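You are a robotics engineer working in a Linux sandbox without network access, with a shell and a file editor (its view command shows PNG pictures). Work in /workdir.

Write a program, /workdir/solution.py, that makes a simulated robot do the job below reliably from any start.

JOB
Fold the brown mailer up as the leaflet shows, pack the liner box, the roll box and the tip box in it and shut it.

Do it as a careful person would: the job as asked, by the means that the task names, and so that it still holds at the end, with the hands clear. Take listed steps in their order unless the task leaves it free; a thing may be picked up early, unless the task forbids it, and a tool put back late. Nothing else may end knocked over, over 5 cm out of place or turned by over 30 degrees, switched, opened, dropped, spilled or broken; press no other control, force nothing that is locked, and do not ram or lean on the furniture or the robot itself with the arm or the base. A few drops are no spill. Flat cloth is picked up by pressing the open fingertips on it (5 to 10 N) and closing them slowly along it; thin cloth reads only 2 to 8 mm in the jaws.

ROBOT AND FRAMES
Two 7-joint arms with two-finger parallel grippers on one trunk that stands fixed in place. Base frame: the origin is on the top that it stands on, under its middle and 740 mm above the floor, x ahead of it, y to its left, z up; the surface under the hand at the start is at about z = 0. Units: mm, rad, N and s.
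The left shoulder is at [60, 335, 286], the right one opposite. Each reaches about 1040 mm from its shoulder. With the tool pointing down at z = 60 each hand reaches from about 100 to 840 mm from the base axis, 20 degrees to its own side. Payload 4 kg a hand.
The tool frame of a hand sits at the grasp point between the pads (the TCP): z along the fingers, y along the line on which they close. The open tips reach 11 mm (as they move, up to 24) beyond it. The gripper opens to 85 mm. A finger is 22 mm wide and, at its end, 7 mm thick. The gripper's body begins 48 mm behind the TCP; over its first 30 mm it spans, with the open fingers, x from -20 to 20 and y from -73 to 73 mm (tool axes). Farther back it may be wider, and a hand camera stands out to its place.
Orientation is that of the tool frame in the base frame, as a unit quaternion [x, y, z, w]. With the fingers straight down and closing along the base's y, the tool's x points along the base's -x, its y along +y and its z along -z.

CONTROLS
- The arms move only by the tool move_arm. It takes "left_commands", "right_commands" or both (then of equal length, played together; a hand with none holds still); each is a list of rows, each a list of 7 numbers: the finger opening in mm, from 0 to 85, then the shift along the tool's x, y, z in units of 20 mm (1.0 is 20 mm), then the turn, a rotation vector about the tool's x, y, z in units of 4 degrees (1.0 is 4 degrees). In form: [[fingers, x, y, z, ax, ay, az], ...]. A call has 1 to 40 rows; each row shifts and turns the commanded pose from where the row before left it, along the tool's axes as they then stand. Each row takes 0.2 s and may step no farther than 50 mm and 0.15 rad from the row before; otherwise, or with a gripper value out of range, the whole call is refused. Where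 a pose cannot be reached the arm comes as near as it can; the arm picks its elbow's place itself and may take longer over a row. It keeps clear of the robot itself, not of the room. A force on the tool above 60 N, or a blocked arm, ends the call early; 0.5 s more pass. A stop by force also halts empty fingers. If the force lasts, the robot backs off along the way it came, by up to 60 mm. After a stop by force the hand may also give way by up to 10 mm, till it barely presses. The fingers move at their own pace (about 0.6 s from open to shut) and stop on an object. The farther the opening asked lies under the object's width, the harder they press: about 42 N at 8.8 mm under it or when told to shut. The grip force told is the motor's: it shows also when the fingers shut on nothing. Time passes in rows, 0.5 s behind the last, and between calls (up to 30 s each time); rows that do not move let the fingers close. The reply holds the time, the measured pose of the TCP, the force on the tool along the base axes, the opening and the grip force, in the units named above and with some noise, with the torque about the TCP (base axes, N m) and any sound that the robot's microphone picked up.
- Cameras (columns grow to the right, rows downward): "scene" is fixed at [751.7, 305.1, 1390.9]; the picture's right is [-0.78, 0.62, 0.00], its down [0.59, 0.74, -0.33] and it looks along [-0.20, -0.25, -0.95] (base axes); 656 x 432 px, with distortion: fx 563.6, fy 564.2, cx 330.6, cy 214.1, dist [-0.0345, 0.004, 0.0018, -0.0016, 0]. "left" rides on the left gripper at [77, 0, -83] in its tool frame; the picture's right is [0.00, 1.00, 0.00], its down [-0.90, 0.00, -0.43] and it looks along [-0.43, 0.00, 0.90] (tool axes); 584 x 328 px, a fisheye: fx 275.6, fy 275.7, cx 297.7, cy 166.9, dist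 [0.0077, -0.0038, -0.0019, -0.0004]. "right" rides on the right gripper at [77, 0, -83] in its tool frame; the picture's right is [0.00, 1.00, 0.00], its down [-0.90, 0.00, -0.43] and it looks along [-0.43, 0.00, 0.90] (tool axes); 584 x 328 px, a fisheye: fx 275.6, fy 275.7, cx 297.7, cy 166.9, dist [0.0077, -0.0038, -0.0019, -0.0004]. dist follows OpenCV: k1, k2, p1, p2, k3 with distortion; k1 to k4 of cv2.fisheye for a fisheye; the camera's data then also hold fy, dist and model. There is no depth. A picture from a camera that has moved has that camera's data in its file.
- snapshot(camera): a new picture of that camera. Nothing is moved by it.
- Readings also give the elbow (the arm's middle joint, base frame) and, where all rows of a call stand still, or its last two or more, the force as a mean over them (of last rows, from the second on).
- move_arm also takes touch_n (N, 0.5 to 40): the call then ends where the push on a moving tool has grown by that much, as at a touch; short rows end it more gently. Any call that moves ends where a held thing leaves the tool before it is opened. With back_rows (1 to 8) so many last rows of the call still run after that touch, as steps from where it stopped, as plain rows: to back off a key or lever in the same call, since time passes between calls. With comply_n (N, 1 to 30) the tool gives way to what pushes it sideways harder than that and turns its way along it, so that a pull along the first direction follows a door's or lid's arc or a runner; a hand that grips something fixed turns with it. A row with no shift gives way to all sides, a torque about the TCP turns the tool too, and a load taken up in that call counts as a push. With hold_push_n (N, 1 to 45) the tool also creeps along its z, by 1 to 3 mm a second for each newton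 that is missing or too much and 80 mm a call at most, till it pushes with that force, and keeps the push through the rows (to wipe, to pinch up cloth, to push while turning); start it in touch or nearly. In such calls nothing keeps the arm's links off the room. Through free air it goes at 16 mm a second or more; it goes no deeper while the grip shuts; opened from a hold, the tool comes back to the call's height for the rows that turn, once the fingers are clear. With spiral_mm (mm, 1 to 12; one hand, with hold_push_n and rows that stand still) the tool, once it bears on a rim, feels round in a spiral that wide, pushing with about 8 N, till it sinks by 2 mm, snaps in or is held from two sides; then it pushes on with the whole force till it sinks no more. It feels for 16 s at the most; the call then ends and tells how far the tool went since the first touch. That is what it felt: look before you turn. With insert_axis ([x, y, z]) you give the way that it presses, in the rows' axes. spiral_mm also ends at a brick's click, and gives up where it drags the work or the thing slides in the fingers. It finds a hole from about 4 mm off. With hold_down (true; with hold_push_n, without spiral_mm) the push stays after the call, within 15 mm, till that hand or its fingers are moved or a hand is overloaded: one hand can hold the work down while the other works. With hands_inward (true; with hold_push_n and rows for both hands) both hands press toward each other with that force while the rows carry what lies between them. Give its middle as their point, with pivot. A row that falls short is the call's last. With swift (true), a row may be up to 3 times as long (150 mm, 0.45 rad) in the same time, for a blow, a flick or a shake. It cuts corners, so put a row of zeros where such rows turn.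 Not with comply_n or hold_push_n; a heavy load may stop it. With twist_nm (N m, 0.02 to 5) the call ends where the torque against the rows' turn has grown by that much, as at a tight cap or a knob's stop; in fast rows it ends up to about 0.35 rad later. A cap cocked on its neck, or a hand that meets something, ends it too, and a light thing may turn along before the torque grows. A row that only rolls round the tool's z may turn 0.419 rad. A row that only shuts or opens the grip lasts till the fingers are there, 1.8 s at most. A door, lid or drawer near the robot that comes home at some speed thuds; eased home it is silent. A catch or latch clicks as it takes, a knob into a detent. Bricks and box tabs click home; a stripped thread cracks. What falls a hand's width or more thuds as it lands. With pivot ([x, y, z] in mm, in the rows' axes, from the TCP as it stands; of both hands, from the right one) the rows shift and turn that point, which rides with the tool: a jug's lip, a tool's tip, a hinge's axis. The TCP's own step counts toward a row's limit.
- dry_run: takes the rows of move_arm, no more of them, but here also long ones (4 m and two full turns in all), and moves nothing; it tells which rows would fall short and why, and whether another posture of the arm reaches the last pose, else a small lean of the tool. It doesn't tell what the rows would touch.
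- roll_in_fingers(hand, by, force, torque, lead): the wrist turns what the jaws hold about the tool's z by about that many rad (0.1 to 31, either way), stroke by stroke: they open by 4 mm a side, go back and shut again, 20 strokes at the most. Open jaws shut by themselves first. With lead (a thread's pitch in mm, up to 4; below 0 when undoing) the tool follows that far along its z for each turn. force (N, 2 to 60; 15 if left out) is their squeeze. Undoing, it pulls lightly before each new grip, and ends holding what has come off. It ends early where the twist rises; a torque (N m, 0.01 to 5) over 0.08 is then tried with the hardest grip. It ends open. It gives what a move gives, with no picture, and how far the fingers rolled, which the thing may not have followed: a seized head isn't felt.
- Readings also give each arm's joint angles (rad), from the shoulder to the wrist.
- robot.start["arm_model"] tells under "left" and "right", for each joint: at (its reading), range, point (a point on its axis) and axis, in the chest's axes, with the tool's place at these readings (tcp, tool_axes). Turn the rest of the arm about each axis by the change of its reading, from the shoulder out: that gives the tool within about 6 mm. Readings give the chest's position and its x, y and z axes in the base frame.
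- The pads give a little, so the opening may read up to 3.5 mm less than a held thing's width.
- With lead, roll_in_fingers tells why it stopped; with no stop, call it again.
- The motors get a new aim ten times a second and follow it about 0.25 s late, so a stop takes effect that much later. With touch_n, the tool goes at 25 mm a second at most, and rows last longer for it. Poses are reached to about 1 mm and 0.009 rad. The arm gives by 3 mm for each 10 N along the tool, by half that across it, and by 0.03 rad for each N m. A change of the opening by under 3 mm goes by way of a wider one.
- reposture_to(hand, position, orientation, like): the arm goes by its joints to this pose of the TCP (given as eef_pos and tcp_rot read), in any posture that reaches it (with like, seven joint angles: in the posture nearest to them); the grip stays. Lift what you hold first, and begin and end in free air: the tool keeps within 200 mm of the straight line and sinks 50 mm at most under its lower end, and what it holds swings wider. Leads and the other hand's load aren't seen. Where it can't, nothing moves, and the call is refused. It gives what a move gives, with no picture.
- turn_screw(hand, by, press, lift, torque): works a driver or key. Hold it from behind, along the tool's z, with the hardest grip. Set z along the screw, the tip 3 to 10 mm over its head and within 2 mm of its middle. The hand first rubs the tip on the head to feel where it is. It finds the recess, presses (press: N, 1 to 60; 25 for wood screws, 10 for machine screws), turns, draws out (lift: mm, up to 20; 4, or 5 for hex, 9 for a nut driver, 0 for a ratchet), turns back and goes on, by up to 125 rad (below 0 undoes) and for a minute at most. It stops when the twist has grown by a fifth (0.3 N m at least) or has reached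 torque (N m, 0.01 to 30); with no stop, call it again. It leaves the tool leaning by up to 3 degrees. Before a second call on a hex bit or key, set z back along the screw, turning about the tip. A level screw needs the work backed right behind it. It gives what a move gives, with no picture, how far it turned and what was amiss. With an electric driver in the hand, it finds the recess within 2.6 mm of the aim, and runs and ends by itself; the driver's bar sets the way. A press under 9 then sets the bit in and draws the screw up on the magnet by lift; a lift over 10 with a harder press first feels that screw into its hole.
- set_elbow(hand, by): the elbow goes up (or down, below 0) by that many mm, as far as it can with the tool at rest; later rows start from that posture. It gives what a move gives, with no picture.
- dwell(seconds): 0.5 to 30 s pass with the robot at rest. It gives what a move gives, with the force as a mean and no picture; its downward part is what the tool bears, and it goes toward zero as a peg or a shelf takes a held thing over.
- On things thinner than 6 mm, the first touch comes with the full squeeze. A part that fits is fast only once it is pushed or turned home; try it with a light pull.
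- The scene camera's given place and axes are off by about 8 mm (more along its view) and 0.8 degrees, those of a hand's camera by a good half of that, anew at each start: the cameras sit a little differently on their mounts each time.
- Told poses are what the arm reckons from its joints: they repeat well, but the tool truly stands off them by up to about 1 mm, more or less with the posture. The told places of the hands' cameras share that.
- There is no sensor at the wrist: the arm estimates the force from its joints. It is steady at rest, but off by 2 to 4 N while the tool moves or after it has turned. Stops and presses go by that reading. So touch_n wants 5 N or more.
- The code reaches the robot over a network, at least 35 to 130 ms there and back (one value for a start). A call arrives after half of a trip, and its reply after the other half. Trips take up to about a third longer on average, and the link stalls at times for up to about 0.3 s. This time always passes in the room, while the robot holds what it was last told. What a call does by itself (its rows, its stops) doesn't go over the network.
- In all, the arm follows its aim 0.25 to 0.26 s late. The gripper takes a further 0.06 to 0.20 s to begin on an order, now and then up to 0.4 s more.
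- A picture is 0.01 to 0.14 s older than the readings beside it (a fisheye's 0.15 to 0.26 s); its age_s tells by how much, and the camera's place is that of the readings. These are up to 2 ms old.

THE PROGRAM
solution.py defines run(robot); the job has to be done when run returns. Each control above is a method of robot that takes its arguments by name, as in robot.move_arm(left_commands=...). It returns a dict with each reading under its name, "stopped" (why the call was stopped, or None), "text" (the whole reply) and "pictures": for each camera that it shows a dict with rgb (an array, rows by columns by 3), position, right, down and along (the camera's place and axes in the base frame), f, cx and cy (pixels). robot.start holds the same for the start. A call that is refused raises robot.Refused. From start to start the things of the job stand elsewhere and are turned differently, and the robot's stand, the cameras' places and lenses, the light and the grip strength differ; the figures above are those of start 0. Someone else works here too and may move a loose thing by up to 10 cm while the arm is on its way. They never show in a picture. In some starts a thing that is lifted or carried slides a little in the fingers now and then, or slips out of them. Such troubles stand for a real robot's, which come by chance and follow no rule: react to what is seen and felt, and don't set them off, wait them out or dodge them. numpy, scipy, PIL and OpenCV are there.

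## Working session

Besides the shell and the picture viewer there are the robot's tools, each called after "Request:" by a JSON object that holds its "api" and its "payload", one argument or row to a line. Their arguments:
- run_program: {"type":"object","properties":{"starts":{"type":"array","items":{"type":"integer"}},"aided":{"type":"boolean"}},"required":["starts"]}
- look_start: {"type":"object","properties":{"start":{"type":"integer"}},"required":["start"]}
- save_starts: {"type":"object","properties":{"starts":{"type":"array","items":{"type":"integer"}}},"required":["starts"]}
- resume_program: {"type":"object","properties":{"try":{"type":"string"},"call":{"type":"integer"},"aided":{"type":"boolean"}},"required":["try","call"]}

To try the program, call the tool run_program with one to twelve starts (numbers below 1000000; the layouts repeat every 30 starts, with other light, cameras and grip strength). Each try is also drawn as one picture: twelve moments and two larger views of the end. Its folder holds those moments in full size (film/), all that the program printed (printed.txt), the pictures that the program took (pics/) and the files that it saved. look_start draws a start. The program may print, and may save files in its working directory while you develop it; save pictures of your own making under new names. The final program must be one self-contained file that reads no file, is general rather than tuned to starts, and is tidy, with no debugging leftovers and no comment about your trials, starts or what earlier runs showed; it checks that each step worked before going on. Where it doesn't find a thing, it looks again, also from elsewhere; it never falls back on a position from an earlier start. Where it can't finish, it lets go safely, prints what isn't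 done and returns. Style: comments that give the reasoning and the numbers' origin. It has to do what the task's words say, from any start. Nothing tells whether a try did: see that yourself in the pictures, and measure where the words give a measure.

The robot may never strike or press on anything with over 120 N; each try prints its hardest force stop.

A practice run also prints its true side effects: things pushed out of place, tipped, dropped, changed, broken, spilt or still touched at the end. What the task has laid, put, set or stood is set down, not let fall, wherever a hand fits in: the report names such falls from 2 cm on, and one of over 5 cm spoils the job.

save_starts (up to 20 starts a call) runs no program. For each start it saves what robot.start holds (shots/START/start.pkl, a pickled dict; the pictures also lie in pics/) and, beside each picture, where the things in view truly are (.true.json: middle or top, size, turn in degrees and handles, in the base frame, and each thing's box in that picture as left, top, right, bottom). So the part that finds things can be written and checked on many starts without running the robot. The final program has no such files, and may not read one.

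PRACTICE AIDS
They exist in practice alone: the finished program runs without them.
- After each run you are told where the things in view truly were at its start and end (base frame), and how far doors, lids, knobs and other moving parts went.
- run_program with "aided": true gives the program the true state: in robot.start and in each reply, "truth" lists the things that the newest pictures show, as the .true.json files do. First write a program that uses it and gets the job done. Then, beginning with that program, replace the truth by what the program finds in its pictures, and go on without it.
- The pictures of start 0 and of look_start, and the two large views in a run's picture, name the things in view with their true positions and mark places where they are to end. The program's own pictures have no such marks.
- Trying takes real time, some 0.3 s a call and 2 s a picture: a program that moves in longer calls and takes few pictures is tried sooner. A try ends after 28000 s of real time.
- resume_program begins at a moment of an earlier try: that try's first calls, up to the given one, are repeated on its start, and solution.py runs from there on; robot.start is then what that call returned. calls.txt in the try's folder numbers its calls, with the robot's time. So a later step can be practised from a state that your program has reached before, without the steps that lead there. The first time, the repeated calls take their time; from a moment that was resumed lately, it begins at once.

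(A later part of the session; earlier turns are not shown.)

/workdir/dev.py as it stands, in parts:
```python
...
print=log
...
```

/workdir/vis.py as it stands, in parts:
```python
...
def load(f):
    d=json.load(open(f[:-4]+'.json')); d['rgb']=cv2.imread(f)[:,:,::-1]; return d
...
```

```bash
cd /workdir; ./sm 054 200 | grep -v "^=== " | cut -c1-200
```

```text
##### 054_start30
#205 L[-91 2 33] F[2 2 0] g22 R[29 -8 4] F[2 3 40] fold_side | M[-2 0 y-1] LIW 134 LWT 27 TEXT stopped in row 3 (left hand): the held thing left the tool; the commanded pose is now the measured one
#207 L[-97 19 9] F[-5 -4 43] g10 R[29 -8 4] F[3 2 41] fold_side | M[-2 1 y-1] LIW 93 LWT 88 TEXT heard: click, click
#225 L[-93 -21 47] F[2 0 18] g10 R[90 5 33] F[-1 0 -1] g22 fold_side | M[2 2 y1] RIW 134 RWT 27 TEXT stopped in row 4 (right hand): the held thing left the tool; the commanded pose is now the measured
#227 L[-93 -20 46] F[0 4 17] g10 R[97 19 8] F[1 -4 44] g10 !r sw-13 fold_side | M[2 3 y2] RIW 87 RWT 93 TEXT heard: click, click
pack roll box None [0. 0.] 0 [-32.8 0.7 11.] -2.0 0
#262 !r sw-20 q1=-2.97 SET_ELBOW lift_elbow | M[-1 -0 y-0] TEXT right hand out of reach, approached as far as the arm can: row 1
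#269 R[275 -52 102] F[2 3 0] g40 pack | M[-1 -0 y-0] TEXT stopped in row 27 (right hand): the held thing left the tool; the commanded pose is now the measured one
Packing the tip box: the box slipped out of the fingers
pack tip box None [0. 0.] 0 [32.1 0.2 11.] -3.0 0
pack liner box None [0. 0.] 0 [2.4 -6.9 27.] 87.0 0
#403 R[38 -26 98] F[1 -4 -2] g66 shut_lid | M[-1 -0 y-1] TF 104 lid 55 TEXT stopped in row 7 (right hand): the held thing left the tool; the commanded pose is now the measured one
END call 415 wall 2790 {'FW': 90, 'LFE': 90, 'RFE': 90, 'RLW': 92, 'lid': 90, 'BW': 86, 'RBE': 90, 'LBE': 89, 'RIW': 87, 'RWT': 93, 'LIW': 88, 'LWT': 92, 'TF': 89, 'LOW': 90, 'ROW': 90, 'LLW': 94}
##### 054_start32
#193 L[-92 4 32] F[0 3 3] g20 R[28 -8 4] F[4 -2 38] fold_side | M[-2 1 y-1] LIW 129 LWT 37 TEXT stopped in row 4 (left hand): the held thing left the tool; the commanded pose is now the measured one
#195 L[-96 18 9] F[-6 -4 43] g10 R[28 -8 4] F[5 -2 38] fold_side | M[-2 1 y-1] LIW 94 LWT 87 TEXT heard: click, click
#213 L[-94 -20 30] F[0 1 17] g10 R[91 -2 33] F[2 -1 0] g21 fold_side | M[2 1 y0] RIW 132 RWT 30 TEXT stopped in row 3 (right hand): the held thing left the tool; the commanded pose is now the measured
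#214 L[-94 -20 29] F[0 1 15] g10 R[90 9 29] F[-3 -3 -1] g22 fold_side | M[2 2 y0 t1] RWT 32 TEXT stopped in row 2 (right hand): the held thing left the tool; the commanded pose is now the measured one
#216 L[-92 -19 29] F[2 2 13] g10 R[97 20 9] F[1 -7 42] g10 !r sw-12 fold_side | M[2 5 y2] RIW 92 RWT 88 TEXT heard: click, click
pack roll box None [0. 0.] 0 [-31.7 3.1 11.] 178.0 0
#252 !r sw-16 q1=-2.95 SET_ELBOW lift_elbow | M[1 -0 y-0] TEXT right hand out of reach, approached as far as the arm can: row 1
pack tip box None [0. 0.] 0 [31.7 0.8 11.] 178.0 0
pack liner box None [0. 0.] 0 [0.4 -7.8 27.] -92.0 0
END call 366 wall 2531 {'FW': 90, 'LFE': 89, 'RFE': 89, 'RLW': 94, 'lid': 90, 'BW': 84, 'RBE': 89, 'LBE': 90, 'RIW': 87, 'RWT': 92, 'LIW': 88, 'LWT': 92, 'TF': 89, 'LOW': 90, 'ROW': 90, 'LLW': 94}
##### 054_start34
#164 L[-90 2 34] F[1 -4 0] g32 R[29 -8 4] F[8 -2 40] fold_side | M[-2 -1 y0] LIW 131 LWT 24 TEXT stopped in row 4 (left hand): the held thing left the tool; the commanded pose is now the measured one
#166 L[-97 19 9] F[-6 -7 44] g10 R[29 -8 4] F[8 -1 39] fold_side | M[-2 -1 y0] LIW 90 LWT 90 TEXT heard: click, click
#184 L[-93 -20 45] F[0 -1 21] g10 R[91 5 33] F[0 0 -4] g22 fold_side | M[2 3 y1] RIW 132 RWT 29 TEXT stopped in row 4 (right hand): the held thing left the tool; the commanded pose is now the measured
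#186 L[-93 -20 45] F[1 -3 20] g10 R[97 19 9] F[3 -7 41] g10 !r sw-15 fold_side | M[2 5 y1] RIW 92 RWT 89 TEXT heard: click, click
pack roll box None [0. 0.] 0 [-33.1 -0.3 11.] -180.0 0
pack tip box None [0. 0.] 0 [32.1 2.7 11.] 1.0 0
pack liner box None [0. 0.] 0 [-0. -8.1 27.] 90.0 0
END call 334 wall 2400 {'FW': 89, 'LFE': 89, 'RFE': 90, 'RLW': 94, 'lid': 90, 'BW': 86, 'RBE': 90, 'LBE': 89, 'RIW': 86, 'RWT': 92, 'LIW': 88, 'LWT': 92, 'TF': 89, 'LOW': 90, 'ROW': 90, 'LLW': 94}
##### 054_start35
#32 !r sw-17 SET_ELBOW lift_elbow | M[0 1 y-0] TEXT right hand out of reach, approached as far as the arm can: row 1
#45 !r sw-15 SET_ELBOW lift_elbow | M[0 1 y-0] TEXT right hand out of reach, approached as far as the arm can: row 1
#206 L[-90 1 34] F[-2 3 -3] g33 R[29 -8 4] F[4 2 41] fold_side | M[-1 -0 y-0] LIW 131 LWT 24 TEXT stopped in row 3 (left hand): the held thing left the tool; the commanded pose is now the measured one
#208 L[-96 17 8] F[-9 -1 43] g9 R[28 -8 4] F[4 2 42] fold_side | M[-1 -0 y-0] LIW 87 LWT 93 TEXT heard: click, click
#225 L[-94 -21 46] F[-5 -2 20] g10 R[88 -6 34] F[-4 3 0] g23 fold_side | M[1 -1 y0] RIW 135 RWT 23 TEXT stopped in row 7 (right hand): the held thing left the tool; the commanded pose is now the measu
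#228 L[-91 -19 45] F[1 3 21] g10 R[97 21 9] F[-9 0 41] g10 fold_side | M[4 4 y1] RIW 93 RWT 87 TEXT heard: click, click
pack roll box None [0. 0.] 0 [-31.6 -0.4 11.] -3.0 0
pack tip box None [0. 0.] 0 [33.7 -0.5 11.] 178.0 0
pack liner box None [0. 0.] 0 [2.6 -9.6 27.] 87.0 0
END call 376 wall 2681 {'FW': 90, 'LFE': 90, 'RFE': 89, 'RLW': 93, 'lid': 90, 'BW': 86, 'RBE': 90, 'LBE': 90, 'RIW': 87, 'RWT': 93, 'LIW': 87, 'LWT': 91, 'TF': 89, 'LOW': 90, 'ROW': 90, 'LLW': 94}
##### 054_start37
#205 L[-92 2 32] F[-4 5 2] g20 R[29 -9 4] F[7 -1 41] fold_side | M[-2 1 y0] LIW 130 LWT 34 TEXT stopped in row 3 (left hand): the held thing left the tool; the commanded pose is now the measured one
#207 L[-97 17 9] F[-12 -3 43] g10 R[29 -9 4] F[6 -1 41] fold_side | M[-2 1 y0] LIW 94 LWT 87 TEXT heard: click, click
#225 L[-93 -20 46] F[0 1 19] g10 R[90 4 33] F[-1 -1 3] g34 fold_side | M[2 3 y1] RIW 130 RWT 24 TEXT stopped in row 4 (right hand): the held thing left the tool; the commanded pose is now the measured
#227 L[-90 -19 46] F[1 1 2] g10 R[100 19 9] F[-1 -2 12] g10 fold_side | M[4 5 y2] RIW 91 RWT 89 TEXT heard: click, click stopped in row 5 (right hand): the force on the tool passed its limit at 62 N (
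The right side wall: stopped in row 5 (right hand): the force on the tool passed its limit at 62 N (the readings are from after the stop); the commanded pose is now the measured one
pack roll box None [0. 0.] 0 [-33.1 0.2 11.] 178.0 0
pack tip box None [0. 0.] 0 [31.5 2. 11.] -2.0 0
pack liner box None [0. 0.] 0 [2. -9.3 27.] -92.0 0
#364 R[38 -25 94] F[0 -2 1] g52 shut_lid | M[-1 1 y0] TF 109 lid 63 TEXT stopped in row 7 (right hand): the held thing left the tool; the commanded pose is now the measured one
END call 376 wall 2615 {'FW': 89, 'LFE': 90, 'RFE': 90, 'RLW': 92, 'lid': 90, 'BW': 86, 'RBE': 89, 'LBE': 89, 'RIW': 91, 'RWT': 88, 'LIW': 88, 'LWT': 92, 'TF': 90, 'LOW': 89, 'ROW': 90, 'LLW': 94}
##### 054_start39
#193 L[-88 -6 34] F[6 -1 0] g23 R[29 -9 4] F[6 -1 38] !l sw55 q1=3.06 fold_side | M[0 -0 y-0] LIW 135 LWT 23 TEXT stopped in row 7 (left hand): the held thing left the tool; the commanded pose is now 
#195 L[-91 -1 33] F[8 -4 5] g20 R[29 -9 4] F[6 -1 41] !l sw77 q1=3.06 fold_side | M[0 -0 y-0] LIW 132 LWT 33 TEXT left hand out of reach, approached as far as the arm can: row 2 (row 2: joint 1 at its
#197 L[-95 1 24] F[2 -5 12] g9 R[28 -9 4] F[7 -1 40] !l sw75 q1=3.06 fold_side | M[0 -0 y-0] TEXT left hand out of reach, approached as far as the arm can: row 2 (row 2: joint 1 at its end (1 is at th
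The left side wall: the side wall did not click
#215 L[-94 19 10] F[5 -7 40] g9 R[28 -9 4] F[9 -2 41] !l sw-16 fold_side | M[2 1 y0] LIW 95 LWT 85 TEXT heard: click, click
#233 L[-93 -20 47] F[3 -1 19] g10 R[92 6 31] F[0 -1 -5] g20 fold_side | M[2 2 y1] RIW 129 RWT 36 TEXT stopped in row 4 (right hand): the held thing left the tool; the commanded pose is now the measure
#235 L[-93 -20 46] F[2 -1 20] g10 R[96 19 9] F[7 -5 44] g10 fold_side | M[2 3 y1] RIW 90 RWT 90 TEXT heard: click, click
Packing the roll box: a finger came down on the roll box
 DRY right hand would fall short: row 10, 11 (row 10: the arm would meet the robot's body; short by 36.0 mm and 0.0 rad; no clear posture reaches the last pose from here; it does with the tool turned 
 DRY right hand would fall short: row 10, 11 (row 10: the arm would meet the robot's body; short by 35.0 mm and 0.0 rad; no clear posture reaches the last pose from here; it does with the tool turned 
#293 L[141 255 115] F[0 -2 0] g70 !l sw-45 q4=2.46 hover_over | M[2 -0 y0] TEXT stopped in row 26 (left hand): the arm was blocked (arm near the robot's body); the commanded pose is now the measured o
Packing the roll box: stopped in row 26 (left hand): the arm was blocked (arm near the robot's body); the commanded pose is now the measured one
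 DRY right hand would fall short: row 17, 18 (row 17: the arm would meet the robot's body; short by 35.0 mm and 0.0 rad; no clear posture reaches the last pose from here; it does with the tool turned 
 DRY right hand would fall short: row 18, 19 (row 18: the arm would meet the robot's body; short by 35.0 mm and 0.0 rad; no clear posture reaches the last pose from here; it does with the tool turned 
#311 L[142 254 116] F[-1 -2 1] g70 !l sw-44 q4=2.46 hover_over | M[-0 0 y0] TEXT stopped in row 27 (left hand): the arm was blocked (arm near the robot's body); the commanded pose is now the measured 
Packing the roll box: stopped in row 27 (left hand): the arm was blocked (arm near the robot's body); the commanded pose is now the measured one
 DRY right hand would fall short: row 17, 18 (row 17: the arm would meet the robot's body; short by 35.0 mm and 0.0 rad; no clear posture reaches the last pose from here; it does with the tool turned 
 DRY right hand would fall short: row 18, 19 (row 18: the arm would meet the robot's body; short by 35.0 mm and 0.0 rad; no clear posture reaches the last pose from here; it does with the tool turned 
#329 L[140 254 115] F[0 -1 0] g70 !l sw-45 q4=2.46 hover_over | M[-1 0 y0] TEXT stopped in row 27 (left hand): the arm was blocked (arm near the robot's body); the commanded pose is now the measured o
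Packing the roll box: stopped in row 27 (left hand): the arm was blocked (arm near the robot's body); the commanded pose is now the measured one
 DRY right hand would fall short: row 17, 18 (row 17: the arm would meet the robot's body; short by 35.0 mm and 0.0 rad; no clear posture reaches the last pose from here; it does with the tool turned 
 DRY right hand would fall short: row 18, 19 (row 18: the arm would meet the robot's body; short by 35.0 mm and 0.0 rad; no clear posture reaches the last pose from here; it does with the tool turned 
#347 L[142 254 115] F[0 -2 1] g71 !l sw-44 q4=2.46 hover_over | M[-0 -0 y0] TEXT stopped in row 27 (left hand): the arm was blocked (arm near the robot's body); the commanded pose is now the measured 
Packing the roll box: stopped in row 27 (left hand): the arm was blocked (arm near the robot's body); the commanded pose is now the measured one
 DRY right hand would fall short: row 17, 18 (row 17: the arm would meet the robot's body; short by 35.0 mm and 0.0 rad; no clear posture reaches the last pose from here; it does with the tool turned 
 DRY right hand would fall short: row 18, 19 (row 18: the arm would meet the robot's body; short by 35.0 mm and 0.0 rad; no clear posture reaches the last pose from here; it does with the tool turned 
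#365 L[150 253 116] F[1 -1 1] g70 !l sw-44 q4=2.46 hover_over | M[-0 -0 y0] TEXT stopped in row 27 (left hand): the arm was blocked (arm near the robot's body); the commanded pose is now the measured 
Packing the roll box: stopped in row 27 (left hand): the arm was blocked (arm near the robot's body); the commanded pose is now the measured one
 DRY right hand would fall short: row 17, 18 (row 17: the arm would meet the robot's body; short by 34.0 mm and 0.0 rad; no clear posture reaches the last pose from here; it does with the tool turned 
 DRY right hand would fall short: row 18, 19 (row 18: the arm would meet the robot's body; short by 35.0 mm and 0.0 rad; no clear posture reaches the last pose from here; it does with the tool turned 
#383 L[142 254 115] F[-1 -2 1] g70 !l sw-45 q4=2.46 hover_over | M[-0 0 y0] TEXT stopped in row 27 (left hand): the arm was blocked (arm near the robot's body); the commanded pose is now the measured 
Packing the roll box: stopped in row 27 (left hand): the arm was blocked (arm near the robot's body); the commanded pose is now the measured one
ABORT GiveUp('Packing the roll box: no success in 7 tries') 
##### 054_start43
Turning the blank: missed the roll box
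#56 L[201 -7 40] F[0 -2 0] g38 put_on_table | M[1 -1 y0] TEXT stopped in row 27 (left hand): the held thing left the tool; the commanded pose is now the measured one
Turning the blank: the box slipped out of the fingers
#220 L[-90 4 33] F[3 6 1] g20 R[28 -9 4] F[7 -1 38] fold_side | M[-1 -0 y0] LIW 131 LWT 33 TEXT stopped in row 3 (left hand): the held thing left the tool; the commanded pose is now the measured one
#222 L[-96 17 9] F[-1 -4 44] g10 R[28 -9 4] F[8 -2 41] fold_side | M[-1 -0 y0] LIW 95 LWT 85 TEXT heard: click, click
#240 L[-93 -20 47] F[2 3 16] g10 R[91 1 33] F[3 -1 -1] g19 fold_side | M[2 1 y0 t1] RIW 130 RWT 35 TEXT stopped in row 3 (right hand): the held thing left the tool; the commanded pose is now the measu
#242 L[-93 -19 47] F[4 4 18] g10 R[95 19 9] F[3 -8 44] g10 !r sw-17 fold_side | M[1 4 y1] RIW 94 RWT 86 TEXT heard: click, click
pack roll box None [0. 0.] 0 [-34.1 1.5 11.] -1.0 0
#279 !r sw-21 q1=-2.97 SET_ELBOW lift_elbow | M[-2 -2 y-0] TEXT right hand out of reach, approached as far as the arm can: row 1
pack tip box None [0. 0.] 0 [33.4 0.3 11.] 178.0 0
pack liner box None [0. 0.] 0 [0.7 -7.2 27.] -91.0 0
END call 393 wall 2910 {'FW': 90, 'LFE': 90, 'RFE': 89, 'RLW': 94, 'lid': 90, 'BW': 85, 'RBE': 90, 'LBE': 90, 'RIW': 86, 'RWT': 92, 'LIW': 90, 'LWT': 91, 'TF': 89, 'LOW': 89, 'ROW': 89, 'LLW': 94}
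##### 054_start44
#198 L[-91 6 32] F[2 4 1] g20 R[29 -9 4] F[8 2 39] fold_side | M[-1 -1 y-0] LIW 131 LWT 32 TEXT stopped in row 4 (left hand): the held thing left the tool; the commanded pose is now the measured one
#200 L[-97 15 9] F[2 1 4] g9 R[29 -9 4] F[8 2 39] fold_side | M[-1 -1 y-0] LIW 93 LWT 87 TEXT heard: click, click stopped in row 6 (left hand): the held thing left the tool; the commanded pose is now 
#219 L[-93 -21 47] F[1 1 18] g9 R[92 5 32] F[2 3 -3] g20 fold_side | M[3 2 y1] RIW 131 RWT 34 TEXT stopped in row 4 (right hand): the held thing left the tool; the commanded pose is now the measured o
#221 L[-93 -20 46] F[2 2 20] g10 R[97 19 10] F[2 -3 42] g10 !r sw-16 fold_side | M[2 4 y2] RIW 94 RWT 87 TEXT heard: click, click
pack roll box None [0. 0.] 0 [-33.5 4.2 11.] 180.0 0
pack tip box None [0. 0.] 0 [31.8 -0.1 11.] 179.0 0
 DRY right hand would fall short: row 9, 10 (row 9: the arm would meet the other arm; short by 5.0 mm and 0.0 rad; another posture of the arm reaches the last pose)
pack liner box None [0. 0.] 0 [1.5 -8.6 27.] -90.0 0
END call 371 wall 2536 {'FW': 90, 'LFE': 89, 'RFE': 89, 'RLW': 94, 'lid': 91, 'BW': 85, 'RBE': 90, 'LBE': 89, 'RIW': 87, 'RWT': 94, 'LIW': 90, 'LWT': 89, 'TF': 89, 'LOW': 90, 'ROW': 90, 'LLW': 94}
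##### 054_start46
#174 L[-90 4 33] F[3 1 1] g20 R[29 -8 4] F[6 1 40] fold_side | M[-0 1 y-0] LIW 131 LWT 32 TEXT stopped in row 3 (left hand): the held thing left the tool; the commanded pose is now the measured one
#176 L[-96 16 12] F[3 -5 -2] g9 R[28 -9 4] F[6 1 40] fold_side | M[-1 0 y-0] LIW 117 LWT 62 TEXT stopped in row 4 (left hand): the held thing left the tool; the commanded pose is now the measured one
#177 L[-96 17 9] F[-4 -15 44] g9 R[28 -8 4] F[6 1 40] fold_side | M[-1 0 y-0] LIW 92 LWT 88 TEXT heard: click, click
#195 L[-93 -20 48] F[1 -2 16] g10 R[91 7 32] F[-2 1 1] g22 fold_side | M[3 3 y1 t1] RIW 132 RWT 30 TEXT stopped in row 4 (right hand): the held thing left the tool; the commanded pose is now the measu
#197 L[-93 -20 47] F[3 -4 20] g10 R[97 19 9] F[-1 -5 37] g10 !r sw-19 fold_side | M[3 4 y1] RIW 87 RWT 94 TEXT heard: click, click
pack roll box None [0. 0.] 0 [-32.9 1.4 11.] -1.0 0
#237 R[681 -276 40] F[0 0 0] g40 pack | M[1 1 y0] TEXT stopped in row 3 (right hand): the held thing left the tool; the commanded pose is now the measured one
Packing the tip box: the box slipped out of the fingers
pack liner box None [0. 0.] 0 [2.3 -9.2 24.] -92.0 14
#330 R[38 -24 96] F[1 -3 1] g50 shut_lid | M[1 0 y-1] lid 63 TEXT stopped in row 7 (right hand): the held thing left the tool; the commanded pose is now the measured one
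END call 342 wall 2574 {'FW': 90, 'LFE': 89, 'RFE': 89, 'RLW': 94, 'lid': 91, 'BW': 86, 'RBE': 89, 'LBE': 90, 'RIW': 87, 'RWT': 92, 'LIW': 88, 'LWT': 92, 'TF': 89, 'LOW': 89, 'ROW': 90, 'LLW': 95}
##### 054_start47
#193 L[-93 13 30] F[-1 1 -4] g19 R[29 -9 4] F[5 0 39] fold_side | M[-3 3 y-1] LIW 128 LWT 39 TEXT stopped in row 4 (left hand): the held thing left the tool; the commanded pose is now the measured one
#195 L[-98 17 9] F[6 0 20] g10 R[29 -9 6] F[4 -1 6] !l sw-15 fold_side | M[-3 3 y-1] LIW 91 LWT 90 TEXT heard: click, click stopped in row 5 (left hand): the force on the tool passed its limit at 70 N
The left side wall: stopped in row 5 (left hand): the force on the tool passed its limit at 70 N (the readings are from after the stop); the commanded pose is now the measured one
#213 L[-94 -21 47] F[-5 -2 20] g10 R[88 -6 35] F[2 0 1] g25 fold_side | M[1 1 y0] RIW 135 RWT 21 TEXT stopped in row 7 (right hand): the held thing left the tool; the commanded pose is now the measure
#215 L[-93 -20 46] F[-5 0 20] g10 R[94 10 29] F[0 -1 1] g20 fold_side | M[2 4 y1] RIW 127 RWT 41 TEXT stopped in row 4 (right hand): the held thing left the tool; the commanded pose is now the measure
#217 L[-93 -20 46] F[-2 -1 19] g10 R[96 19 11] F[8 -6 44] g10 fold_side | M[2 4 y1] RIW 98 RWT 82 TEXT heard: click, click
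pack roll box None [0. 0.] 0 [-32. 1.5 11.] 2.0 0
pack tip box None [0. 0.] 0 [31.9 2.2 11.] -178.0 0
pack liner box None [0. 0.] 0 [-2.2 -7.8 27.] 91.0 0
END call 366 wall 2733 {'FW': 89, 'LFE': 90, 'RFE': 90, 'RLW': 93, 'lid': 90, 'BW': 86, 'RBE': 89, 'LBE': 90, 'RIW': 87, 'RWT': 92, 'LIW': 93, 'LWT': 88, 'TF': 89, 'LOW': 90, 'ROW': 90, 'LLW': 94}
##### 054_start50
#173 L[-90 7 32] F[-3 6 4] g20 R[29 -8 3] F[-3 -2 40] fold_side | M[0 0 y0] LIW 130 LWT 34 TEXT stopped in row 4 (left hand): the held thing left the tool; the commanded pose is now the measured one
#175 L[-96 18 9] F[-5 -1 44] g9 R[29 -8 3] F[-3 -2 39] fold_side | M[-1 0 y0] LIW 95 LWT 86 TEXT heard: click, click
#193 L[-93 -20 45] F[-1 3 19] g10 R[92 5 31] F[-10 -1 -6] g22 fold_side | M[2 3 y1] RIW 133 RWT 29 TEXT stopped in row 4 (right hand): the held thing left the tool; the commanded pose is now the measu
#194 L[-93 -20 44] F[-2 3 23] g10 R[92 12 29] F[-14 -2 -5] g23 fold_side | M[2 5 y2] TEXT stopped in row 1 (right hand): the held thing left the tool; the commanded pose is now the measured one
#196 L[-93 -19 44] F[-2 4 20] g10 R[98 20 9] F[-2 -9 44] g10 !r sw-15 fold_side | M[2 5 y2] RIW 93 RWT 88 TEXT heard: click, click
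pack roll box None [0. 0.] 0 [-33.1 2.7 11.] 179.0 0
pack tip box None [0. 0.] 0 [32.5 1.8 11.] 179.0 0
#251 R[179 312 107] F[1 -8 4] g66 pick | M[2 0 y-0] TEXT right hand out of reach, approached as far as the arm can: row 1 (row 1: the arm would meet the robot's body; short by 20.0 mm and 0.0 rad)
Packing the liner box: a pose was out of reach
#253 R[181 312 114] F[4 -8 3] recover | M[2 0 y-0] TEXT right hand out of reach, approached as far as the arm can: row 1 (row 1: the arm would meet the robot's body; short by 15.0 mm and 0.0 rad)
While letting go: a pose was out of reach
#254 R[181 312 114] F[4 -8 3] look_from | M[2 0 y-0] TEXT right hand out of reach, approached as far as the arm can: row 1 (row 1: the arm would meet the other arm; short by 38.0 mm and 0.0 rad)
Packing the liner box: a pose was out of reach
#256 R[181 312 114] F[4 -8 3] recover | M[2 0 y-0] TEXT right hand out of reach, approached as far as the arm can: row 1 (row 1: the arm would meet the other arm; short by 18.0 mm and 0.0 rad)
While letting go: a pose was out of reach
#257 R[181 312 114] F[4 -7 3] look_from | M[2 0 y-0] TEXT right hand out of reach, approached as far as the arm can: row 1 (row 1: the arm would meet the robot's body; short by 38.0 mm and 0.0 rad)
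ABORT Trouble('a pose was out of reach') 
##### 054_start52
#182 L[-91 6 32] F[-1 4 -2] g20 R[29 -10 4] F[2 1 41] fold_side | M[-1 -0 y-0] LIW 130 LWT 34 TEXT stopped in row 4 (left hand): the held thing left the tool; the commanded pose is now the measured on
#184 L[-97 16 9] F[-5 -2 45] g10 R[29 -10 4] F[2 0 41] fold_side | M[-2 1 y-0] LIW 91 LWT 89 TEXT heard: click, click
#202 L[-93 -20 48] F[0 1 18] g10 R[92 5 32] F[1 1 -3] g20 fold_side | M[2 2 y1] RIW 130 RWT 35 TEXT stopped in row 4 (right hand): the held thing left the tool; the commanded pose is now the measured 
#204 L[-93 -19 48] F[1 1 20] g10 R[97 19 10] F[7 -7 44] g10 !r sw-16 fold_side | M[2 5 y2] RIW 94 RWT 86 TEXT heard: click, click
pack roll box None [0. 0.] 0 [-33. 0.6 11.] 179.0 0
pack tip box None [0. 0.] 0 [32.2 2.2 11.] -1.0 0
pack liner box None [0. 0.] 0 [0.6 -7.3 27.] -91.0 0
END call 352 wall 2611 {'FW': 89, 'LFE': 89, 'RFE': 89, 'RLW': 93, 'lid': 90, 'BW': 85, 'RBE': 90, 'LBE': 90, 'RIW': 86, 'RWT': 92, 'LIW': 88, 'LWT': 92, 'TF': 89, 'LOW': 89, 'ROW': 89, 'LLW': 94}
```

```bash
cd /workdir && for s in 30 32 34 35 37 43 44 46 47 52; do echo == $s; grep -E "shut_lid" runs/054_start$s/log.txt | sed -E 's/ +/ /g' | sed -n '5,9p' | cut -c1-130; done; ./l1 054_start46 225 262
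```

```text
== 30
#401 R[ 38 -35 158] F[ 1 -2 -1] g58 shut_lid | M[-1 -0 y-1] lid 41 
#402 R[ 38 -19 108] F[-1 -5 -1] g52 shut_lid | M[-1 -0 y-1] TF 115 lid 51 
#403 R[ 38 -26 98] F[ 1 -4 -2] g66 shut_lid | M[-1 -0 y-1] TF 104 lid 55 TEXT stopped in row 7 (right hand): the held thing left t
#404 R[ 38 -24 91] F[ 2 -3 0] g53 shut_lid | M[-1 -0 y-1] TF 112 lid 66 
#405 R[ 37 -48 90] F[-1 0 0] g71 shut_lid | M[-1 -0 y-1] TF 98 lid 81 
== 32
#353 R[ 38 -35 158] F[-1 -1 0] g58 shut_lid | M[0 1 y-0] lid 42 
#354 R[ 38 -19 108] F[ 1 -3 1] g53 shut_lid | M[0 1 y-0] TF 115 lid 50 
#355 R[ 39 -19 90] F[2 5 2] g46 shut_lid | M[0 -0 y-1] TF 130 lid 66 
#356 R[ 38 -48 90] F[0 2 1] g71 shut_lid | M[0 -0 y-1] lid 81 TF 97 
#357 R[ 38 -49 80] F[ 1 -1 1] g70 shut_lid | M[0 -0 y-1] lid 90 TF 89 
== 34
#321 R[ 38 -35 158] F[0 0 2] g58 shut_lid | M[-1 -2 y-0] lid 42 
#322 R[ 38 -19 108] F[ 0 -4 2] g52 shut_lid | M[-1 -1 y-0] TF 116 lid 50 
#323 R[ 38 -22 91] F[-2 4 3] g54 shut_lid | M[-1 -2 y-1] TF 118 lid 63 
#324 R[ 38 -49 90] F[-1 2 1] g70 shut_lid | M[0 -2 y-1] lid 81 TF 97 
#325 R[ 38 -49 80] F[0 0 2] g70 shut_lid | M[0 -2 y-1] lid 90 TF 89 
== 35
#363 R[ 38 -35 158] F[-1 1 2] g58 shut_lid | M[-0 -0 y-0] lid 42 
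#364 R[ 38 -19 108] F[-1 -3 1] g51 shut_lid | M[-0 -0 y-0] TF 115 lid 51 
#365 R[ 38 -25 91] F[ 0 -2 4] g53 shut_lid | M[1 -0 y-0] TF 111 lid 66 
#366 R[ 38 -49 90] F[-2 1 2] g71 shut_lid | M[1 -0 y-0] TF 97 lid 82 
#367 R[ 38 -49 80] F[-1 0 3] g71 shut_lid | M[1 -0 y-0] lid 90 TF 89 
== 37
#362 R[ 38 -35 158] F[1 1 1] g58 shut_lid | M[-1 1 y0] lid 42 RWT 88 
#363 R[ 38 -19 108] F[-1 -3 4] g52 shut_lid | M[-1 1 y0] TF 114 lid 52 
#364 R[ 38 -25 94] F[ 0 -2 1] g52 shut_lid | M[-1 1 y0] TF 109 lid 63 TEXT stopped in row 7 (right hand): the held thing left the 
#365 R[ 37 -25 92] F[ 2 -5 6] g54 shut_lid | M[-1 1 y0] TF 108 lid 65 
#366 R[ 38 -48 90] F[0 1 2] g70 shut_lid | M[-1 1 y0] TF 98 lid 81 
== 43
#380 R[ 38 -35 158] F[-1 0 1] g58 shut_lid | M[-0 -1 y-0] lid 41 
#381 R[ 38 -19 109] F[-1 -5 2] g52 shut_lid | M[-0 -0 y-0] TF 117 lid 51 
#382 R[ 38 -22 91] F[ 2 -1 2] g54 shut_lid | M[-0 -0 y-0] lid 64 
#383 R[ 38 -48 90] F[0 0 2] g71 shut_lid | M[-0 -0 y-0] TF 98 lid 81 
#384 R[ 38 -49 79] F[ 0 -1 2] g71 shut_lid | M[-0 -0 y-0] lid 90 TF 89 
== 44
#358 R[ 38 -36 158] F[ 1 -1 -1] g58 shut_lid | M[0 -1 y-0] lid 42 
#359 R[ 38 -19 109] F[-1 -3 3] g53 shut_lid | M[0 -1 y-0] TF 116 lid 50 
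#360 R[ 38 -25 92] F[ 2 -6 6] g53 shut_lid | M[0 -1 y-0] TF 110 lid 65 
#361 R[ 38 -49 90] F[1 0 0] g71 shut_lid | M[0 -1 y-0] TF 97 lid 82 
#362 R[ 38 -49 79] F[ 1 -2 0] g71 shut_lid | M[0 -1 y-0] lid 91 TF 89 
== 46
#328 R[ 38 -35 157] F[1 1 0] g59 shut_lid | M[1 -1 y-1] lid 42 
#329 R[ 38 -20 108] F[ 0 -1 2] g53 shut_lid | M[1 0 y-1] TF 115 lid 51 
#330 R[ 38 -24 96] F[ 1 -3 1] g50 shut_lid | M[1 0 y-1] lid 63 TEXT stopped in row 7 (right hand): the held thing left the tool; t
#331 R[ 38 -25 91] F[ 3 -5 4] g54 shut_lid | M[1 0 y-0] TF 109 lid 67 RWT 92 
#332 R[ 38 -48 90] F[1 2 1] g70 shut_lid | M[1 0 y-1] TF 97 lid 82 
== 47
#353 R[ 38 -35 158] F[-2 3 1] g58 shut_lid | M[-2 1 y-0] lid 42 
#354 R[ 38 -19 108] F[-1 -2 2] g53 shut_lid | M[-2 1 y-0] TF 114 lid 51 
#355 R[ 38 -25 92] F[ 2 -3 6] g52 shut_lid | M[-2 1 y-0] TF 109 lid 66 
#356 R[ 38 -48 90] F[1 4 1] g71 shut_lid | M[-1 1 y-0] TF 97 lid 82 
#357 R[ 38 -49 80] F[-1 0 0] g70 shut_lid | M[-1 1 y-0] lid 90 TF 89 
== 52
#339 R[ 38 -35 158] F[-1 -1 2] g58 shut_lid | M[-0 -0 y-0] lid 42 
#340 R[ 38 -19 108] F[ 0 -2 0] g52 shut_lid | M[-0 -0 y-0] TF 115 lid 52 
#341 R[ 38 -21 91] F[ 1 4 -2] g53 shut_lid | M[-0 -0 y-0] TF 117 lid 64 
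#342 R[ 38 -49 90] F[2 2 1] g70 shut_lid | M[-0 -0 y-0] TF 96 lid 82 
#343 R[ 38 -50 79] F[1 0 0] g70 shut_lid | M[-0 -0 y-0] lid 90 TF 89 
FIT 0.88 at [338.2 3.] -91.4 true-est M[1 1 y0] lid -0/4
#231 R[688 -279 115] F[-1 1 0] g72 hover_over | M[1 1 y0] 
hover_over tip box ('right', np.float64(48.89059696168155)) [685.1 -278.] 49 err [0.1 -3.] -0
#233 R[686 -278 28] F[-2 1 -2] g72 pick | M[1 1 y0] 
#234 R[685 -278 9] F[0 0 1] g72 pick | M[1 1 y0] 
#235 R[686 -279 5] F[2 0 0] g46 pick | M[1 1 y0] 
#236 R[685 -278 34] F[0 1 -1] g44 pick | M[1 1 y0] 
#237 R[681 -276 40] F[0 0 0] g40 pack | M[1 1 y0] TEXT stopped in row 3 (right hand): the held thing left the tool
Packing the tip box: the box slipped out of the fingers
#238 R[681 -278 51] F[0 0 0] recover | M[1 1 y0] 
#239 R[681 -278 130] F[1 0 0] recover | M[1 1 y0] 
FIT 0.89 at [338.3 3.] -91.5 true-est M[1 1 y0] lid -0/4
#246 R[145 249 115] F[1 0 0] g66 hover_over | M[1 1 y0] 
hover_over liner box ('right', np.float64(5.433902357688731)) [147. 245.5] 5 err [0. -1.5] -1
#248 R[146 246 31] F[0 0 0] g66 pick | M[1 1 y0] 
#249 R[146 246 13] F[0 0 0] g66 pick | M[1 1 y0] 
#250 R[146 246 8] F[1 0 -1] g40 pick | M[1 1 y0] 
#251 R[146 246 38] F[-1 0 0] g40 pick | M[1 1 y0] 
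#252 R[277 5 103] F[1 0 1] g40 pack | M[1 1 y0] 
#253 R[0 -8 92] F[1 -1 0] g40 pack | M[1 1 y0] 
#254 R[-1 -8 40] F[-1 0 0] g40 set_down | M[1 1 y0] 
#255 R[-1 -8 27] F[0 1 0] g40 set_down | M[1 1 y0] 
#256 R[-1 -8 28] F[1 1 0] g46 set_down | M[1 -1 y-1] 
#257 R[0 -40 142] F[0 1 0] g46 pack | M[1 -1 y-1] lid 2 
pack liner box None [0. 0.] 0 [2.3 -9.2 24.] -92.0 14
FIT 0.89 at [336.6 2.6] -91.8 true-est M[1 0 y-0] lid -1/2
```

```bash
cd /workdir && ./l1 054_start39 1 45 170 | grep -vE "slide_blank"; echo ...; ./l1 054_start39 176 197 150; echo ...; ./l1 054_start39 240 296 330; echo; ./l1 054_start50 236 254 330
```

```text
#1 L[439 319 306] F[0 5 -2] R[432 -157 305] F[2 0 7] unwind | 
FIT 0.97 at [492.8 -20.7] 89.9 true-est M[-1 -0 y0] 
FIT 0.97 at [492.8 -20.7] 89.9 true-est M[-1 -0 y0] 
#28 L[400 402 330] F[0 5 0] step_aside | M[-1 -0 y0] 
#29 L[146 650 329] F[-1 3 -2] step_aside | M[-1 -0 y0] 
#32 R[275 232 115] F[2 -2 8] g70 hover_over | M[-1 -0 y0] 
hover_over roll box ('right', np.float64(32.31786530317007)) [273.1 229.6] 32 err [-0.9 0.6] -1
#34 R[273 230 27] F[2 0 6] g70 pick | M[-1 -0 y0] 
#35 R[274 230 9] F[0 -1 1] g70 pick | M[-1 -0 y0] 
#36 R[273 230 5] F[0 -2 4] g44 pick | M[-1 -0 y0] 
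#37 R[273 230 34] F[0 -2 -1] g44 pick | M[-1 -0 y0] 
#38 R[145 210 41] F[0 -1 -3] g44 put_on_table | M[-1 -0 y0] 
#39 R[145 210 18] F[0 0 -2] g44 set_down | M[-1 -0 y0] 
#40 R[145 211 4] F[0 0 -2] g44 set_down | M[-1 -0 y0] 
#41 R[145 211 7] F[0 0 0] g58 set_down | M[-1 -0 y0] 
#42 R[145 210 123] F[0 0 0] g58 put_on_table | M[-1 -0 y0] 
park roll box None [145. 210.] 45 err [0. -1.] 0
FIT 0.94 at [492.8 -21.] 89.8 true-est M[-1 -0 y0] 
...
#177 R[36 -3 9] F[0 -1 -5] hold_base | M[1 -0 y-0] 
#178 R[37 -3 5] F[6 -6 40] hold_base | M[1 -0 y-0] 
#179 L[-220 250 118] F[1 -3 2] square_walls | M[1 -0 y-0] 
#180 L[-70 250 117] F[2 -2 0] square_walls | M[1 -0 y-0] 
#181 L[-71 3 208] F[3 -1 2] square_walls | M[0 -0 y-0] TF 2 BW 92 lid 23 
#182 L[-200 33 279] F[2 -1 3] square_walls | M[0 1 y-0] BW 90 lid 4 
#183 L[-75 -111 50] F[3 -2 1] square_walls | M[0 1 y-0] 
#184 L[-75 -91 50] F[2 -2 0] square_walls | M[0 1 y-0] FW 90 
#185 L[-215 -91 150] F[4 -2 0] !l sw-9 q4=2.44 q7=3.06 square_walls | M[0 1 y-0] 
#186 R[36 -3 6] F[-1 -2 -5] square_walls | M[1 -0 y-0] 
#187 R[30 -10 9] F[1 0 -8] hold_base | M[1 -0 y-0] 
#188 R[29 -9 4] F[6 -1 39] hold_base | M[1 -0 y-0] 
#189 L[-267 -6 29] F[2 0 2] R[29 -9 4] F[7 -1 39] !l sw21 q4=2.46 fold_side | M[0 -0 y-0] 
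#190 L[-113 -6 103] F[1 -1 2] R[29 -9 4] F[6 -1 39] !l sw40 q4=2.44 fold_side | M[0 -0 y-0] LIW 48 LWT 7 BW 88 LOW 66 LBE 87 
#191 L[-142 -6 83] F[1 -3 5] g70 R[29 -9 4] F[6 -1 38] !l sw40 q4=2.48 fold_side | M[0 -0 y-0] LIW 55 LOW 63 
#192 L[-82 -6 76] F[2 1 3] g68 R[29 -9 4] F[6 -1 38] fold_side | M[0 -0 y-0] LWT 11 LIW 64 LOW 89 LFE 90 LBE 90 
#193 L[-88 -6 34] F[6 -1 0] g23 R[29 -9 4] F[6 -1 38] !l sw55 q1=3.06 fold_side | M[0 -0 y-0] LIW 135 LWT 23 TEXT stopped in row 7 (left hand): the he
#194 L[-88 -6 34] F[6 -2 3] g23 R[29 -9 4] F[6 -1 38] !l sw56 q1=3.06 fold_side | M[0 -0 y-0] 
#195 L[-91 -1 33] F[8 -4 5] g20 R[29 -9 4] F[6 -1 41] !l sw77 q1=3.06 fold_side | M[0 -0 y-0] LIW 132 LWT 33 TEXT left hand out of reach, approached a
#196 L[-95 0 30] F[1 -6 10] g9 R[28 -9 4] F[7 -1 40] !l sw77 q1=3.06 fold_side | M[0 -0 y-0] LIW 119 LWT 60 
#197 L[-95 1 24] F[2 -5 12] g9 R[28 -9 4] F[7 -1 40] !l sw75 q1=3.06 fold_side | M[0 -0 y-0] TEXT left hand out of reach, approached as far as the arm
...
FIT 0.89 at [337. -6.6] -88.2 true-est M[0 -0 y0] lid -1/4
=== 5 pack the boxes after call 245 wall 1815
#247 L[400 402 330] F[0 -1 0] step_aside | M[0 -0 y0] 
#248 L[146 650 330] F[1 -1 0] !l sw68 step_aside | M[0 -0 y0] 
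#251 R[144 210 116] F[-1 0 1] g70 hover_over | M[0 -0 y0] 
hover_over roll box ('right', np.float64(44.81204808638208)) [144.5 211.5] 45 err [-0.5 0.5] -0
#253 R[144 212 28] F[0 -1 0] g70 pick | M[0 -0 y0] 
#254 R[143 213 16] F[0 1 4] g70 pick | M[0 -0 y0] 
Packing the roll box: a finger came down on the roll box
#255 R[144 212 19] F[0 1 0] recover | M[0 -0 y0] 
#256 R[144 212 131] F[1 1 0] recover | M[0 -0 y0] 
FIT 0.88 at [337.3 -4.9] -88.2 true-est M[2 -0 y0] lid -1/4
#283 L[400 402 330] F[-1 2 1] !l sw68 step_aside | M[2 -0 y0] 
#284 L[144 650 330] F[2 0 0] !l sw69 step_aside | M[2 -0 y0] 
 DRY right hand would fall short: row 10, 11 (row 10: the arm would meet the robot's body; short by 36.0 mm and 0.0 rad; no clear posture reaches the last pose from here; it does with the tool turned by [0.384, 0.367, 0.0] rad about the base axes)
 DRY right hand would fall short: row 10, 11 (row 10: the arm would meet the robot's body; short by 35.0 mm and 0.0 rad; no clear posture reaches the last pose from here; it does with the tool turned by [0.384, 0.367, 0.0] rad about the base axes)
#289 R[400 -402 330] F[0 0 2] !r sw68 step_aside | M[2 -0 y0] 
#290 R[146 -650 330] F[0 2 1] !r sw69 step_aside | M[2 -0 y0] 
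#293 L[141 255 115] F[0 -2 0] g70 !l sw-45 q4=2.46 hover_over | M[2 -0 y0] TEXT stopped in row 26 (left hand): the arm was blocked (arm near the robot's body)
Packing the roll box: stopped in row 26 (left hand): the arm was blocked (arm near the robot's body)
#294 L[142 254 120] F[-1 -2 1] !l sw-45 q4=2.46 recover | M[2 -0 y0] 
#295 L[158 237 186] F[0 -3 0] !l sw-45 recover | M[2 -0 y0] 

#236 R[278 -91 104] F[0 8 -7] g46 !r sw49 pack | M[3 0 y-0] 
#237 R[280 -21 103] F[-1 8 -7] g46 !r sw50 pack | M[3 0 y-0] 
#238 R[33 1 93] F[-8 0 -7] g46 !r sw51 pack | M[3 0 y-0] 
#239 R[33 2 21] F[0 0 -1] g46 !r sw51 set_down | M[3 0 y-0] 
#240 R[33 2 10] F[1 0 1] g46 !r sw51 set_down | M[3 0 y-0] 
#241 R[33 2 12] F[0 0 0] g52 !r sw51 set_down | M[3 0 y-0] 
#242 R[20 -29 126] F[0 0 0] g52 !r sw50 pack | M[3 0 y-0] 
pack tip box None [0. 0.] 0 [32.5 1.8 11.] 179.0 0
FIT 0.92 at [340.7 11.3] -90.8 true-est M[2 0 y-0] lid -1/4
#249 R[179 312 115] F[1 -8 4] g66 hover_over | M[2 0 y-0] 
hover_over liner box ('right', np.float64(56.06343606243943)) [177.7 308.3] 56 err [-1.3 -0.7] 0
#251 R[179 312 107] F[1 -8 4] g66 pick | M[2 0 y-0] TEXT right hand out of reach, approached as far as the arm can: row 1 (row 1: the arm would meet the robot's body; short by 20.0 mm and 0.0 rad)
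Packing the liner box: a pose was out of reach
#252 R[181 312 112] F[4 -8 4] recover | M[2 0 y-0] 
#253 R[181 312 114] F[4 -8 3] recover | M[2 0 y-0] TEXT right hand out of reach, approached as far as the arm can: row 1 (row 1: the arm would meet the robot's body; short by 15.0 mm and 0.0 rad)
While letting go: a pose was out of reach
Packing the liner box: a pose was out of reach
```

```bash
cd /workdir && cat tv.py; ls runs/054_start46/ runs/054_start46/pics | head -80 | tr '\n' ' '; grep -n "" runs/054_start46/calls.txt | sed -n 236,247p | cut -c1-120; for r in runs/054_start*; do echo $r; grep -E "square_walls|fold_side" $r/log.txt | grep -oE "^#[0-9]+|![l] sw[-0-9]+( q[0-9]=[-0-9.]+)*" | tr '\n' ' ' | sed -E 's/(#[0-9]+ )+(#[0-9]+ )/\2/g'; echo; done
```

```text
import glob,pickle,json,time,sys
exec(''.join(open(f).read() for f in sorted(glob.glob('/workdir/src/*.py'))))
from vis import load
np.set_printoptions(precision=1,suppress=True,linewidth=200)
def truth(n):
    T={}
    for c in('scene','left','right'):
        for t in json.load(open(f'shots/{n}/pics/000_{c}.true.json'))['things']: T[t['name']]=t
    return T
def draw(m,v,k=1):
    im=np.ascontiguousarray(np.asarray(v.picture['rgb'],np.uint8)[:,:,::-1]); im=cv2.resize(im,None,fx=k,fy=k,interpolation=cv2.INTER_CUBIC)
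    p=m.pixels(v,m.frame,m.angles); i,nn,at,f=outline_offsets(v,p,3); q=p.reshape(-1,2)[i]
    for a,b,ok in zip(q,at,f): cv2.circle(im,tuple(np.round((a+.5)*k-.5).astype(int).tolist()),1,(0,255,0) if ok and norm(a-b)<2 else (0,0,255),-1)
    return im
runs/054_start46/: calls.txt film film.png fit019.pkl fit040.pkl fit053.pkl fit074.pkl fit096.pkl fit126.pkl fit156.pkl fit186.pkl fit207.pkl fit228.pkl fit243.pkl fit261.pkl fit267.pkl fit285.pkl fit303.pkl fit321.pkl fit342.pkl log.txt pics printed.txt solution.py state1.pkl state2.pkl state3.pkl state4.pkl state5.pkl state6.pkl state7.pkl state8.pkl state9.pkl  runs/054_start46/pics: 000_left.json 000_left.png 000_right.json 000_right.png 000_scene.json 000_scene.png 009_left.json 009_left.png 010_right.json 010_right.png 017_left.json 017_left.png 018_right.json 018_right.png 024_left.json 024_left.png 025_right.json 025_right.png 033_right.json 033_right.png 052_left.json 052_left.png 053_right.json 053_right.png 069_left.json 069_left.png 070_right.json 070_right.png 095_left.json 095_left.png 096_right.json 096_right.png 122_left.json 122_left.png 123_right.json 123_right.png 157_left.json 157_left.png 158_right.json 158_right.png 190_left.json 190_left.png 191_right.json 191_right.png 236:236 747.8 s move_arm
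237:237 749.0 s move_arm
238:238 750.6 s move_arm
239:239 752.0 s move_arm
240:240 753.8 s move_arm
241:241 758.4 s move_arm
242:242 765.7 s reposture_to
243:243 765.8 s snapshot
244:244 775.5 s reposture_to
245:245 775.6 s dry_run
246:246 781.6 s move_arm
247:247 781.8 s snapshot
runs/054_start30
#194 !l sw14 q4=2.45 #195 !l sw16 q4=2.41 #196 !l sw27 q4=2.42 #201 !l sw54 #202 !l sw55 #227 
runs/054_start32
#182 !l sw17 q4=2.45 #184 !l sw32 q4=2.43 #189 !l sw55 #190 !l sw56 #216 
runs/054_start34
#155 !l sw24 q4=2.42 #160 !l sw51 #161 !l sw51 #186 
runs/054_start35
#195 !l sw15 q4=2.45 #196 !l sw16 q4=2.41 #197 !l sw25 q4=2.42 #202 !l sw53 #203 !l sw53 #228 
runs/054_start37
#194 !l sw15 q4=2.45 #195 !l sw16 q4=2.42 #196 !l sw27 q4=2.42 #201 !l sw54 #202 !l sw54 #227 
runs/054_start39
#185 !l sw-9 q4=2.44 q7=3.06 #189 !l sw21 q4=2.46 #190 !l sw40 q4=2.44 #191 !l sw40 q4=2.48 #193 !l sw55 q1=3.06 #194 !l sw56 q1=3.06 #195 !l sw77 q1=3.06 #196 !l sw77 q1=3.06 #197 !l sw75 q1=3.06 #198 !l sw76 q1=3.06 #211 !l sw44 q4=2.42 #214 !l sw-14 #215 !l sw-16 #235 
runs/054_start43
#209 !l sw16 q4=2.43 #211 !l sw26 q4=2.42 #216 !l sw54 #217 !l sw53 #242 
runs/054_start44
#187 !l sw17 q4=2.45 #189 !l sw32 q4=2.43 #194 !l sw56 #195 !l sw56 #221 
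runs/054_start46
#163 !l sw15 q4=2.43 #165 !l sw24 q4=2.42 #170 !l sw52 #171 !l sw52 #197 
runs/054_start47
#184 !l sw15 q4=2.44 #188 !l sw30 q4=2.42 #190 !l sw44 q4=2.42 #195 !l sw-15 #217 
runs/054_start50
#162 !l sw15 q4=2.44 #164 !l sw26 q4=2.43 #169 !l sw53 #170 !l sw53 #196 
runs/054_start52
#171 !l sw15 q4=2.43 #173 !l sw24 q4=2.43 #178 !l sw52 #179 !l sw51 #204 
```

```bash
cd /workdir && python - <<'EOF'
import json,glob,numpy as np
for s in range(30):
    T={}
    for f in glob.glob(f'shots/{s}/pics/*.true.json'):
        d=json.load(open(f))
        for t in (d if isinstance(d,list) else d.get('things',d)):
            T[t['name']]=t
    o=[]
    for n in ('roll box','liner box','tip box'):
        if n in T:
            c=np.array(T[n]['centre'][:2]); o.append(f"{n[:4]} {c.round().astype(int)} y{T[n]['yaw']:.0f} dL{np.hypot(*(c-(60,335))):.0f} dM{np.hypot(*c):.0f}")
    print(s,' | '.join(o))
EOF
```

```text
0 roll [295 279] y147 dL242 dM406 | line [195 149] y158 dL230 dM245 | tip  [ 786 -224] y-128 dL916 dM817
1 roll [190 224] y-11 dL171 dM294 | line [282 117] y-31 dL311 dM305 | tip  [ 753 -335] y-122 dL964 dM824
2 roll [ 44 179] y-31 dL157 dM184 | line [281 309] y-13 dL223 dM418 | tip  [ 692 -251] y47 dL862 dM736
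3 roll [379 158] y-86 dL365 dM411 | line [233  77] y-12 dL311 dM245 | tip  [ 261 -588] y21 dL945 dM643
4 roll [219 239] y96 dL186 dM324 | line [ 49 141] y178 dL194 dM149 | tip  [ 663 -253] y125 dL842 dM710
5 roll [217 256] y-87 dL176 dM336 | line [126 104] y-166 dL240 dM163 | tip  [ 710 -156] y-100 dL815 dM727
6 roll [110 -41] y-137 dL379 dM117 | line [183 171] y65 dL205 dM250 | tip  [ 682 -257] y100 dL859 dM729
7 roll [157  83] y-26 dL270 dM178 | line [236 302] y-36 dL179 dM383 | tip  [ 754 -184] y104 dL867 dM776
8 roll [108  94] y88 dL246 dM143 | line [179 329] y44 dL119 dM375 | tip  [ 659 -103] y-139 dL742 dM667
9 roll [274 229] y-147 dL239 dM357 | line [203 329] y93 dL143 dM387 | tip  [ 685 -145] y-156 dL788 dM700
10 roll [192 316] y73 dL133 dM370 | line [ 71 118] y22 dL217 dM138 | tip  [ 633 -209] y-43 dL790 dM667
11 roll [225 287] y-65 dL172 dM365 | line [121 201] y-179 dL147 dM235 | tip  [ 806 -302] y-6 dL981 dM861
12 roll [133 -33] y31 dL375 dM137 | line [317 144] y165 dL320 dM348 | tip  [ 551 -423] y-148 dL903 dM695
13 roll [336 153] y-147 dL331 dM369 | line [114 187] y36 dL158 dM219 | tip  [ 729 -257] y43 dL893 dM773
14 roll [249 207] y-47 dL228 dM324 | line [ 74 179] y-87 dL157 dM194 | tip  [ 786 -144] y-60 dL870 dM799
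15 roll [371  94] y-50 dL393 dM383 | line [460 267] y-120 dL406 dM532 | tip  [ 504 -520] y-146 dL963 dM724
16 roll [136  10] y-66 dL334 dM136 | line [147 247] y6 dL124 dM287 | tip  [ 685 -275] y-131 dL873 dM738
17 roll [ 91 179] y135 dL159 dM201 | line [163 234] y147 dL144 dM285 | tip  [ 788 -206] y-67 dL907 dM814
18 roll [221 116] y-77 dL272 dM250 | line [163  22] y106 dL330 dM164 | tip  [ 723 -428] y-26 dL1011 dM840
19 roll [372 153] y-29 dL361 dM402 | line [440  20] y-120 dL494 dM440 | tip  [ 280 -626] y-42 dL986 dM686
20 roll [246 234] y46 dL212 dM340 | line [179 309] y-124 dL122 dM357 | tip  [ 611 -369] y38 dL894 dM714
21 roll [192 385] y0 dL141 dM430 | line [ 39 121] y95 dL215 dM127 | tip  [ 668 -297] y50 dL877 dM731
22 roll [ 72 147] y101 dL188 dM164 | line [245 307] y-42 dL187 dM393 | tip  [ 721 -230] y168 dL870 dM757
23 roll [ 95 165] y154 dL174 dM190 | line [172  30] y78 dL325 dM175 | tip  [ 754 -200] y-105 dL876 dM780
24 roll [357 197] y-59 dL327 dM408 | line [201 265] y-122 dL157 dM333 | tip  [ 715 -273] y-97 dL894 dM765
25 roll [188 348] y-142 dL129 dM396 | line [135 132] y178 dL216 dM189 | tip  [ 738 -267] y-22 dL907 dM785
26 roll [516  52] y-158 dL537 dM519 | line [304 103] y-91 dL337 dM321 | tip  [ 442 -582] y-135 dL993 dM731
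27 roll [ 52 146] y5 dL189 dM155 | line [215 253] y-14 dL175 dM332 | tip  [ 642 -301] y150 dL862 dM709
28 roll [187 276] y-15 dL140 dM333 | line [200  25] y67 dL340 dM202 | tip  [ 758 -259] y-159 dL917 dM801
29 roll [373 245] y-6 dL326 dM446 | line [178 243] y-19 dL150 dM301 | tip  [ 710 -311] y-115 dL916 dM775
```

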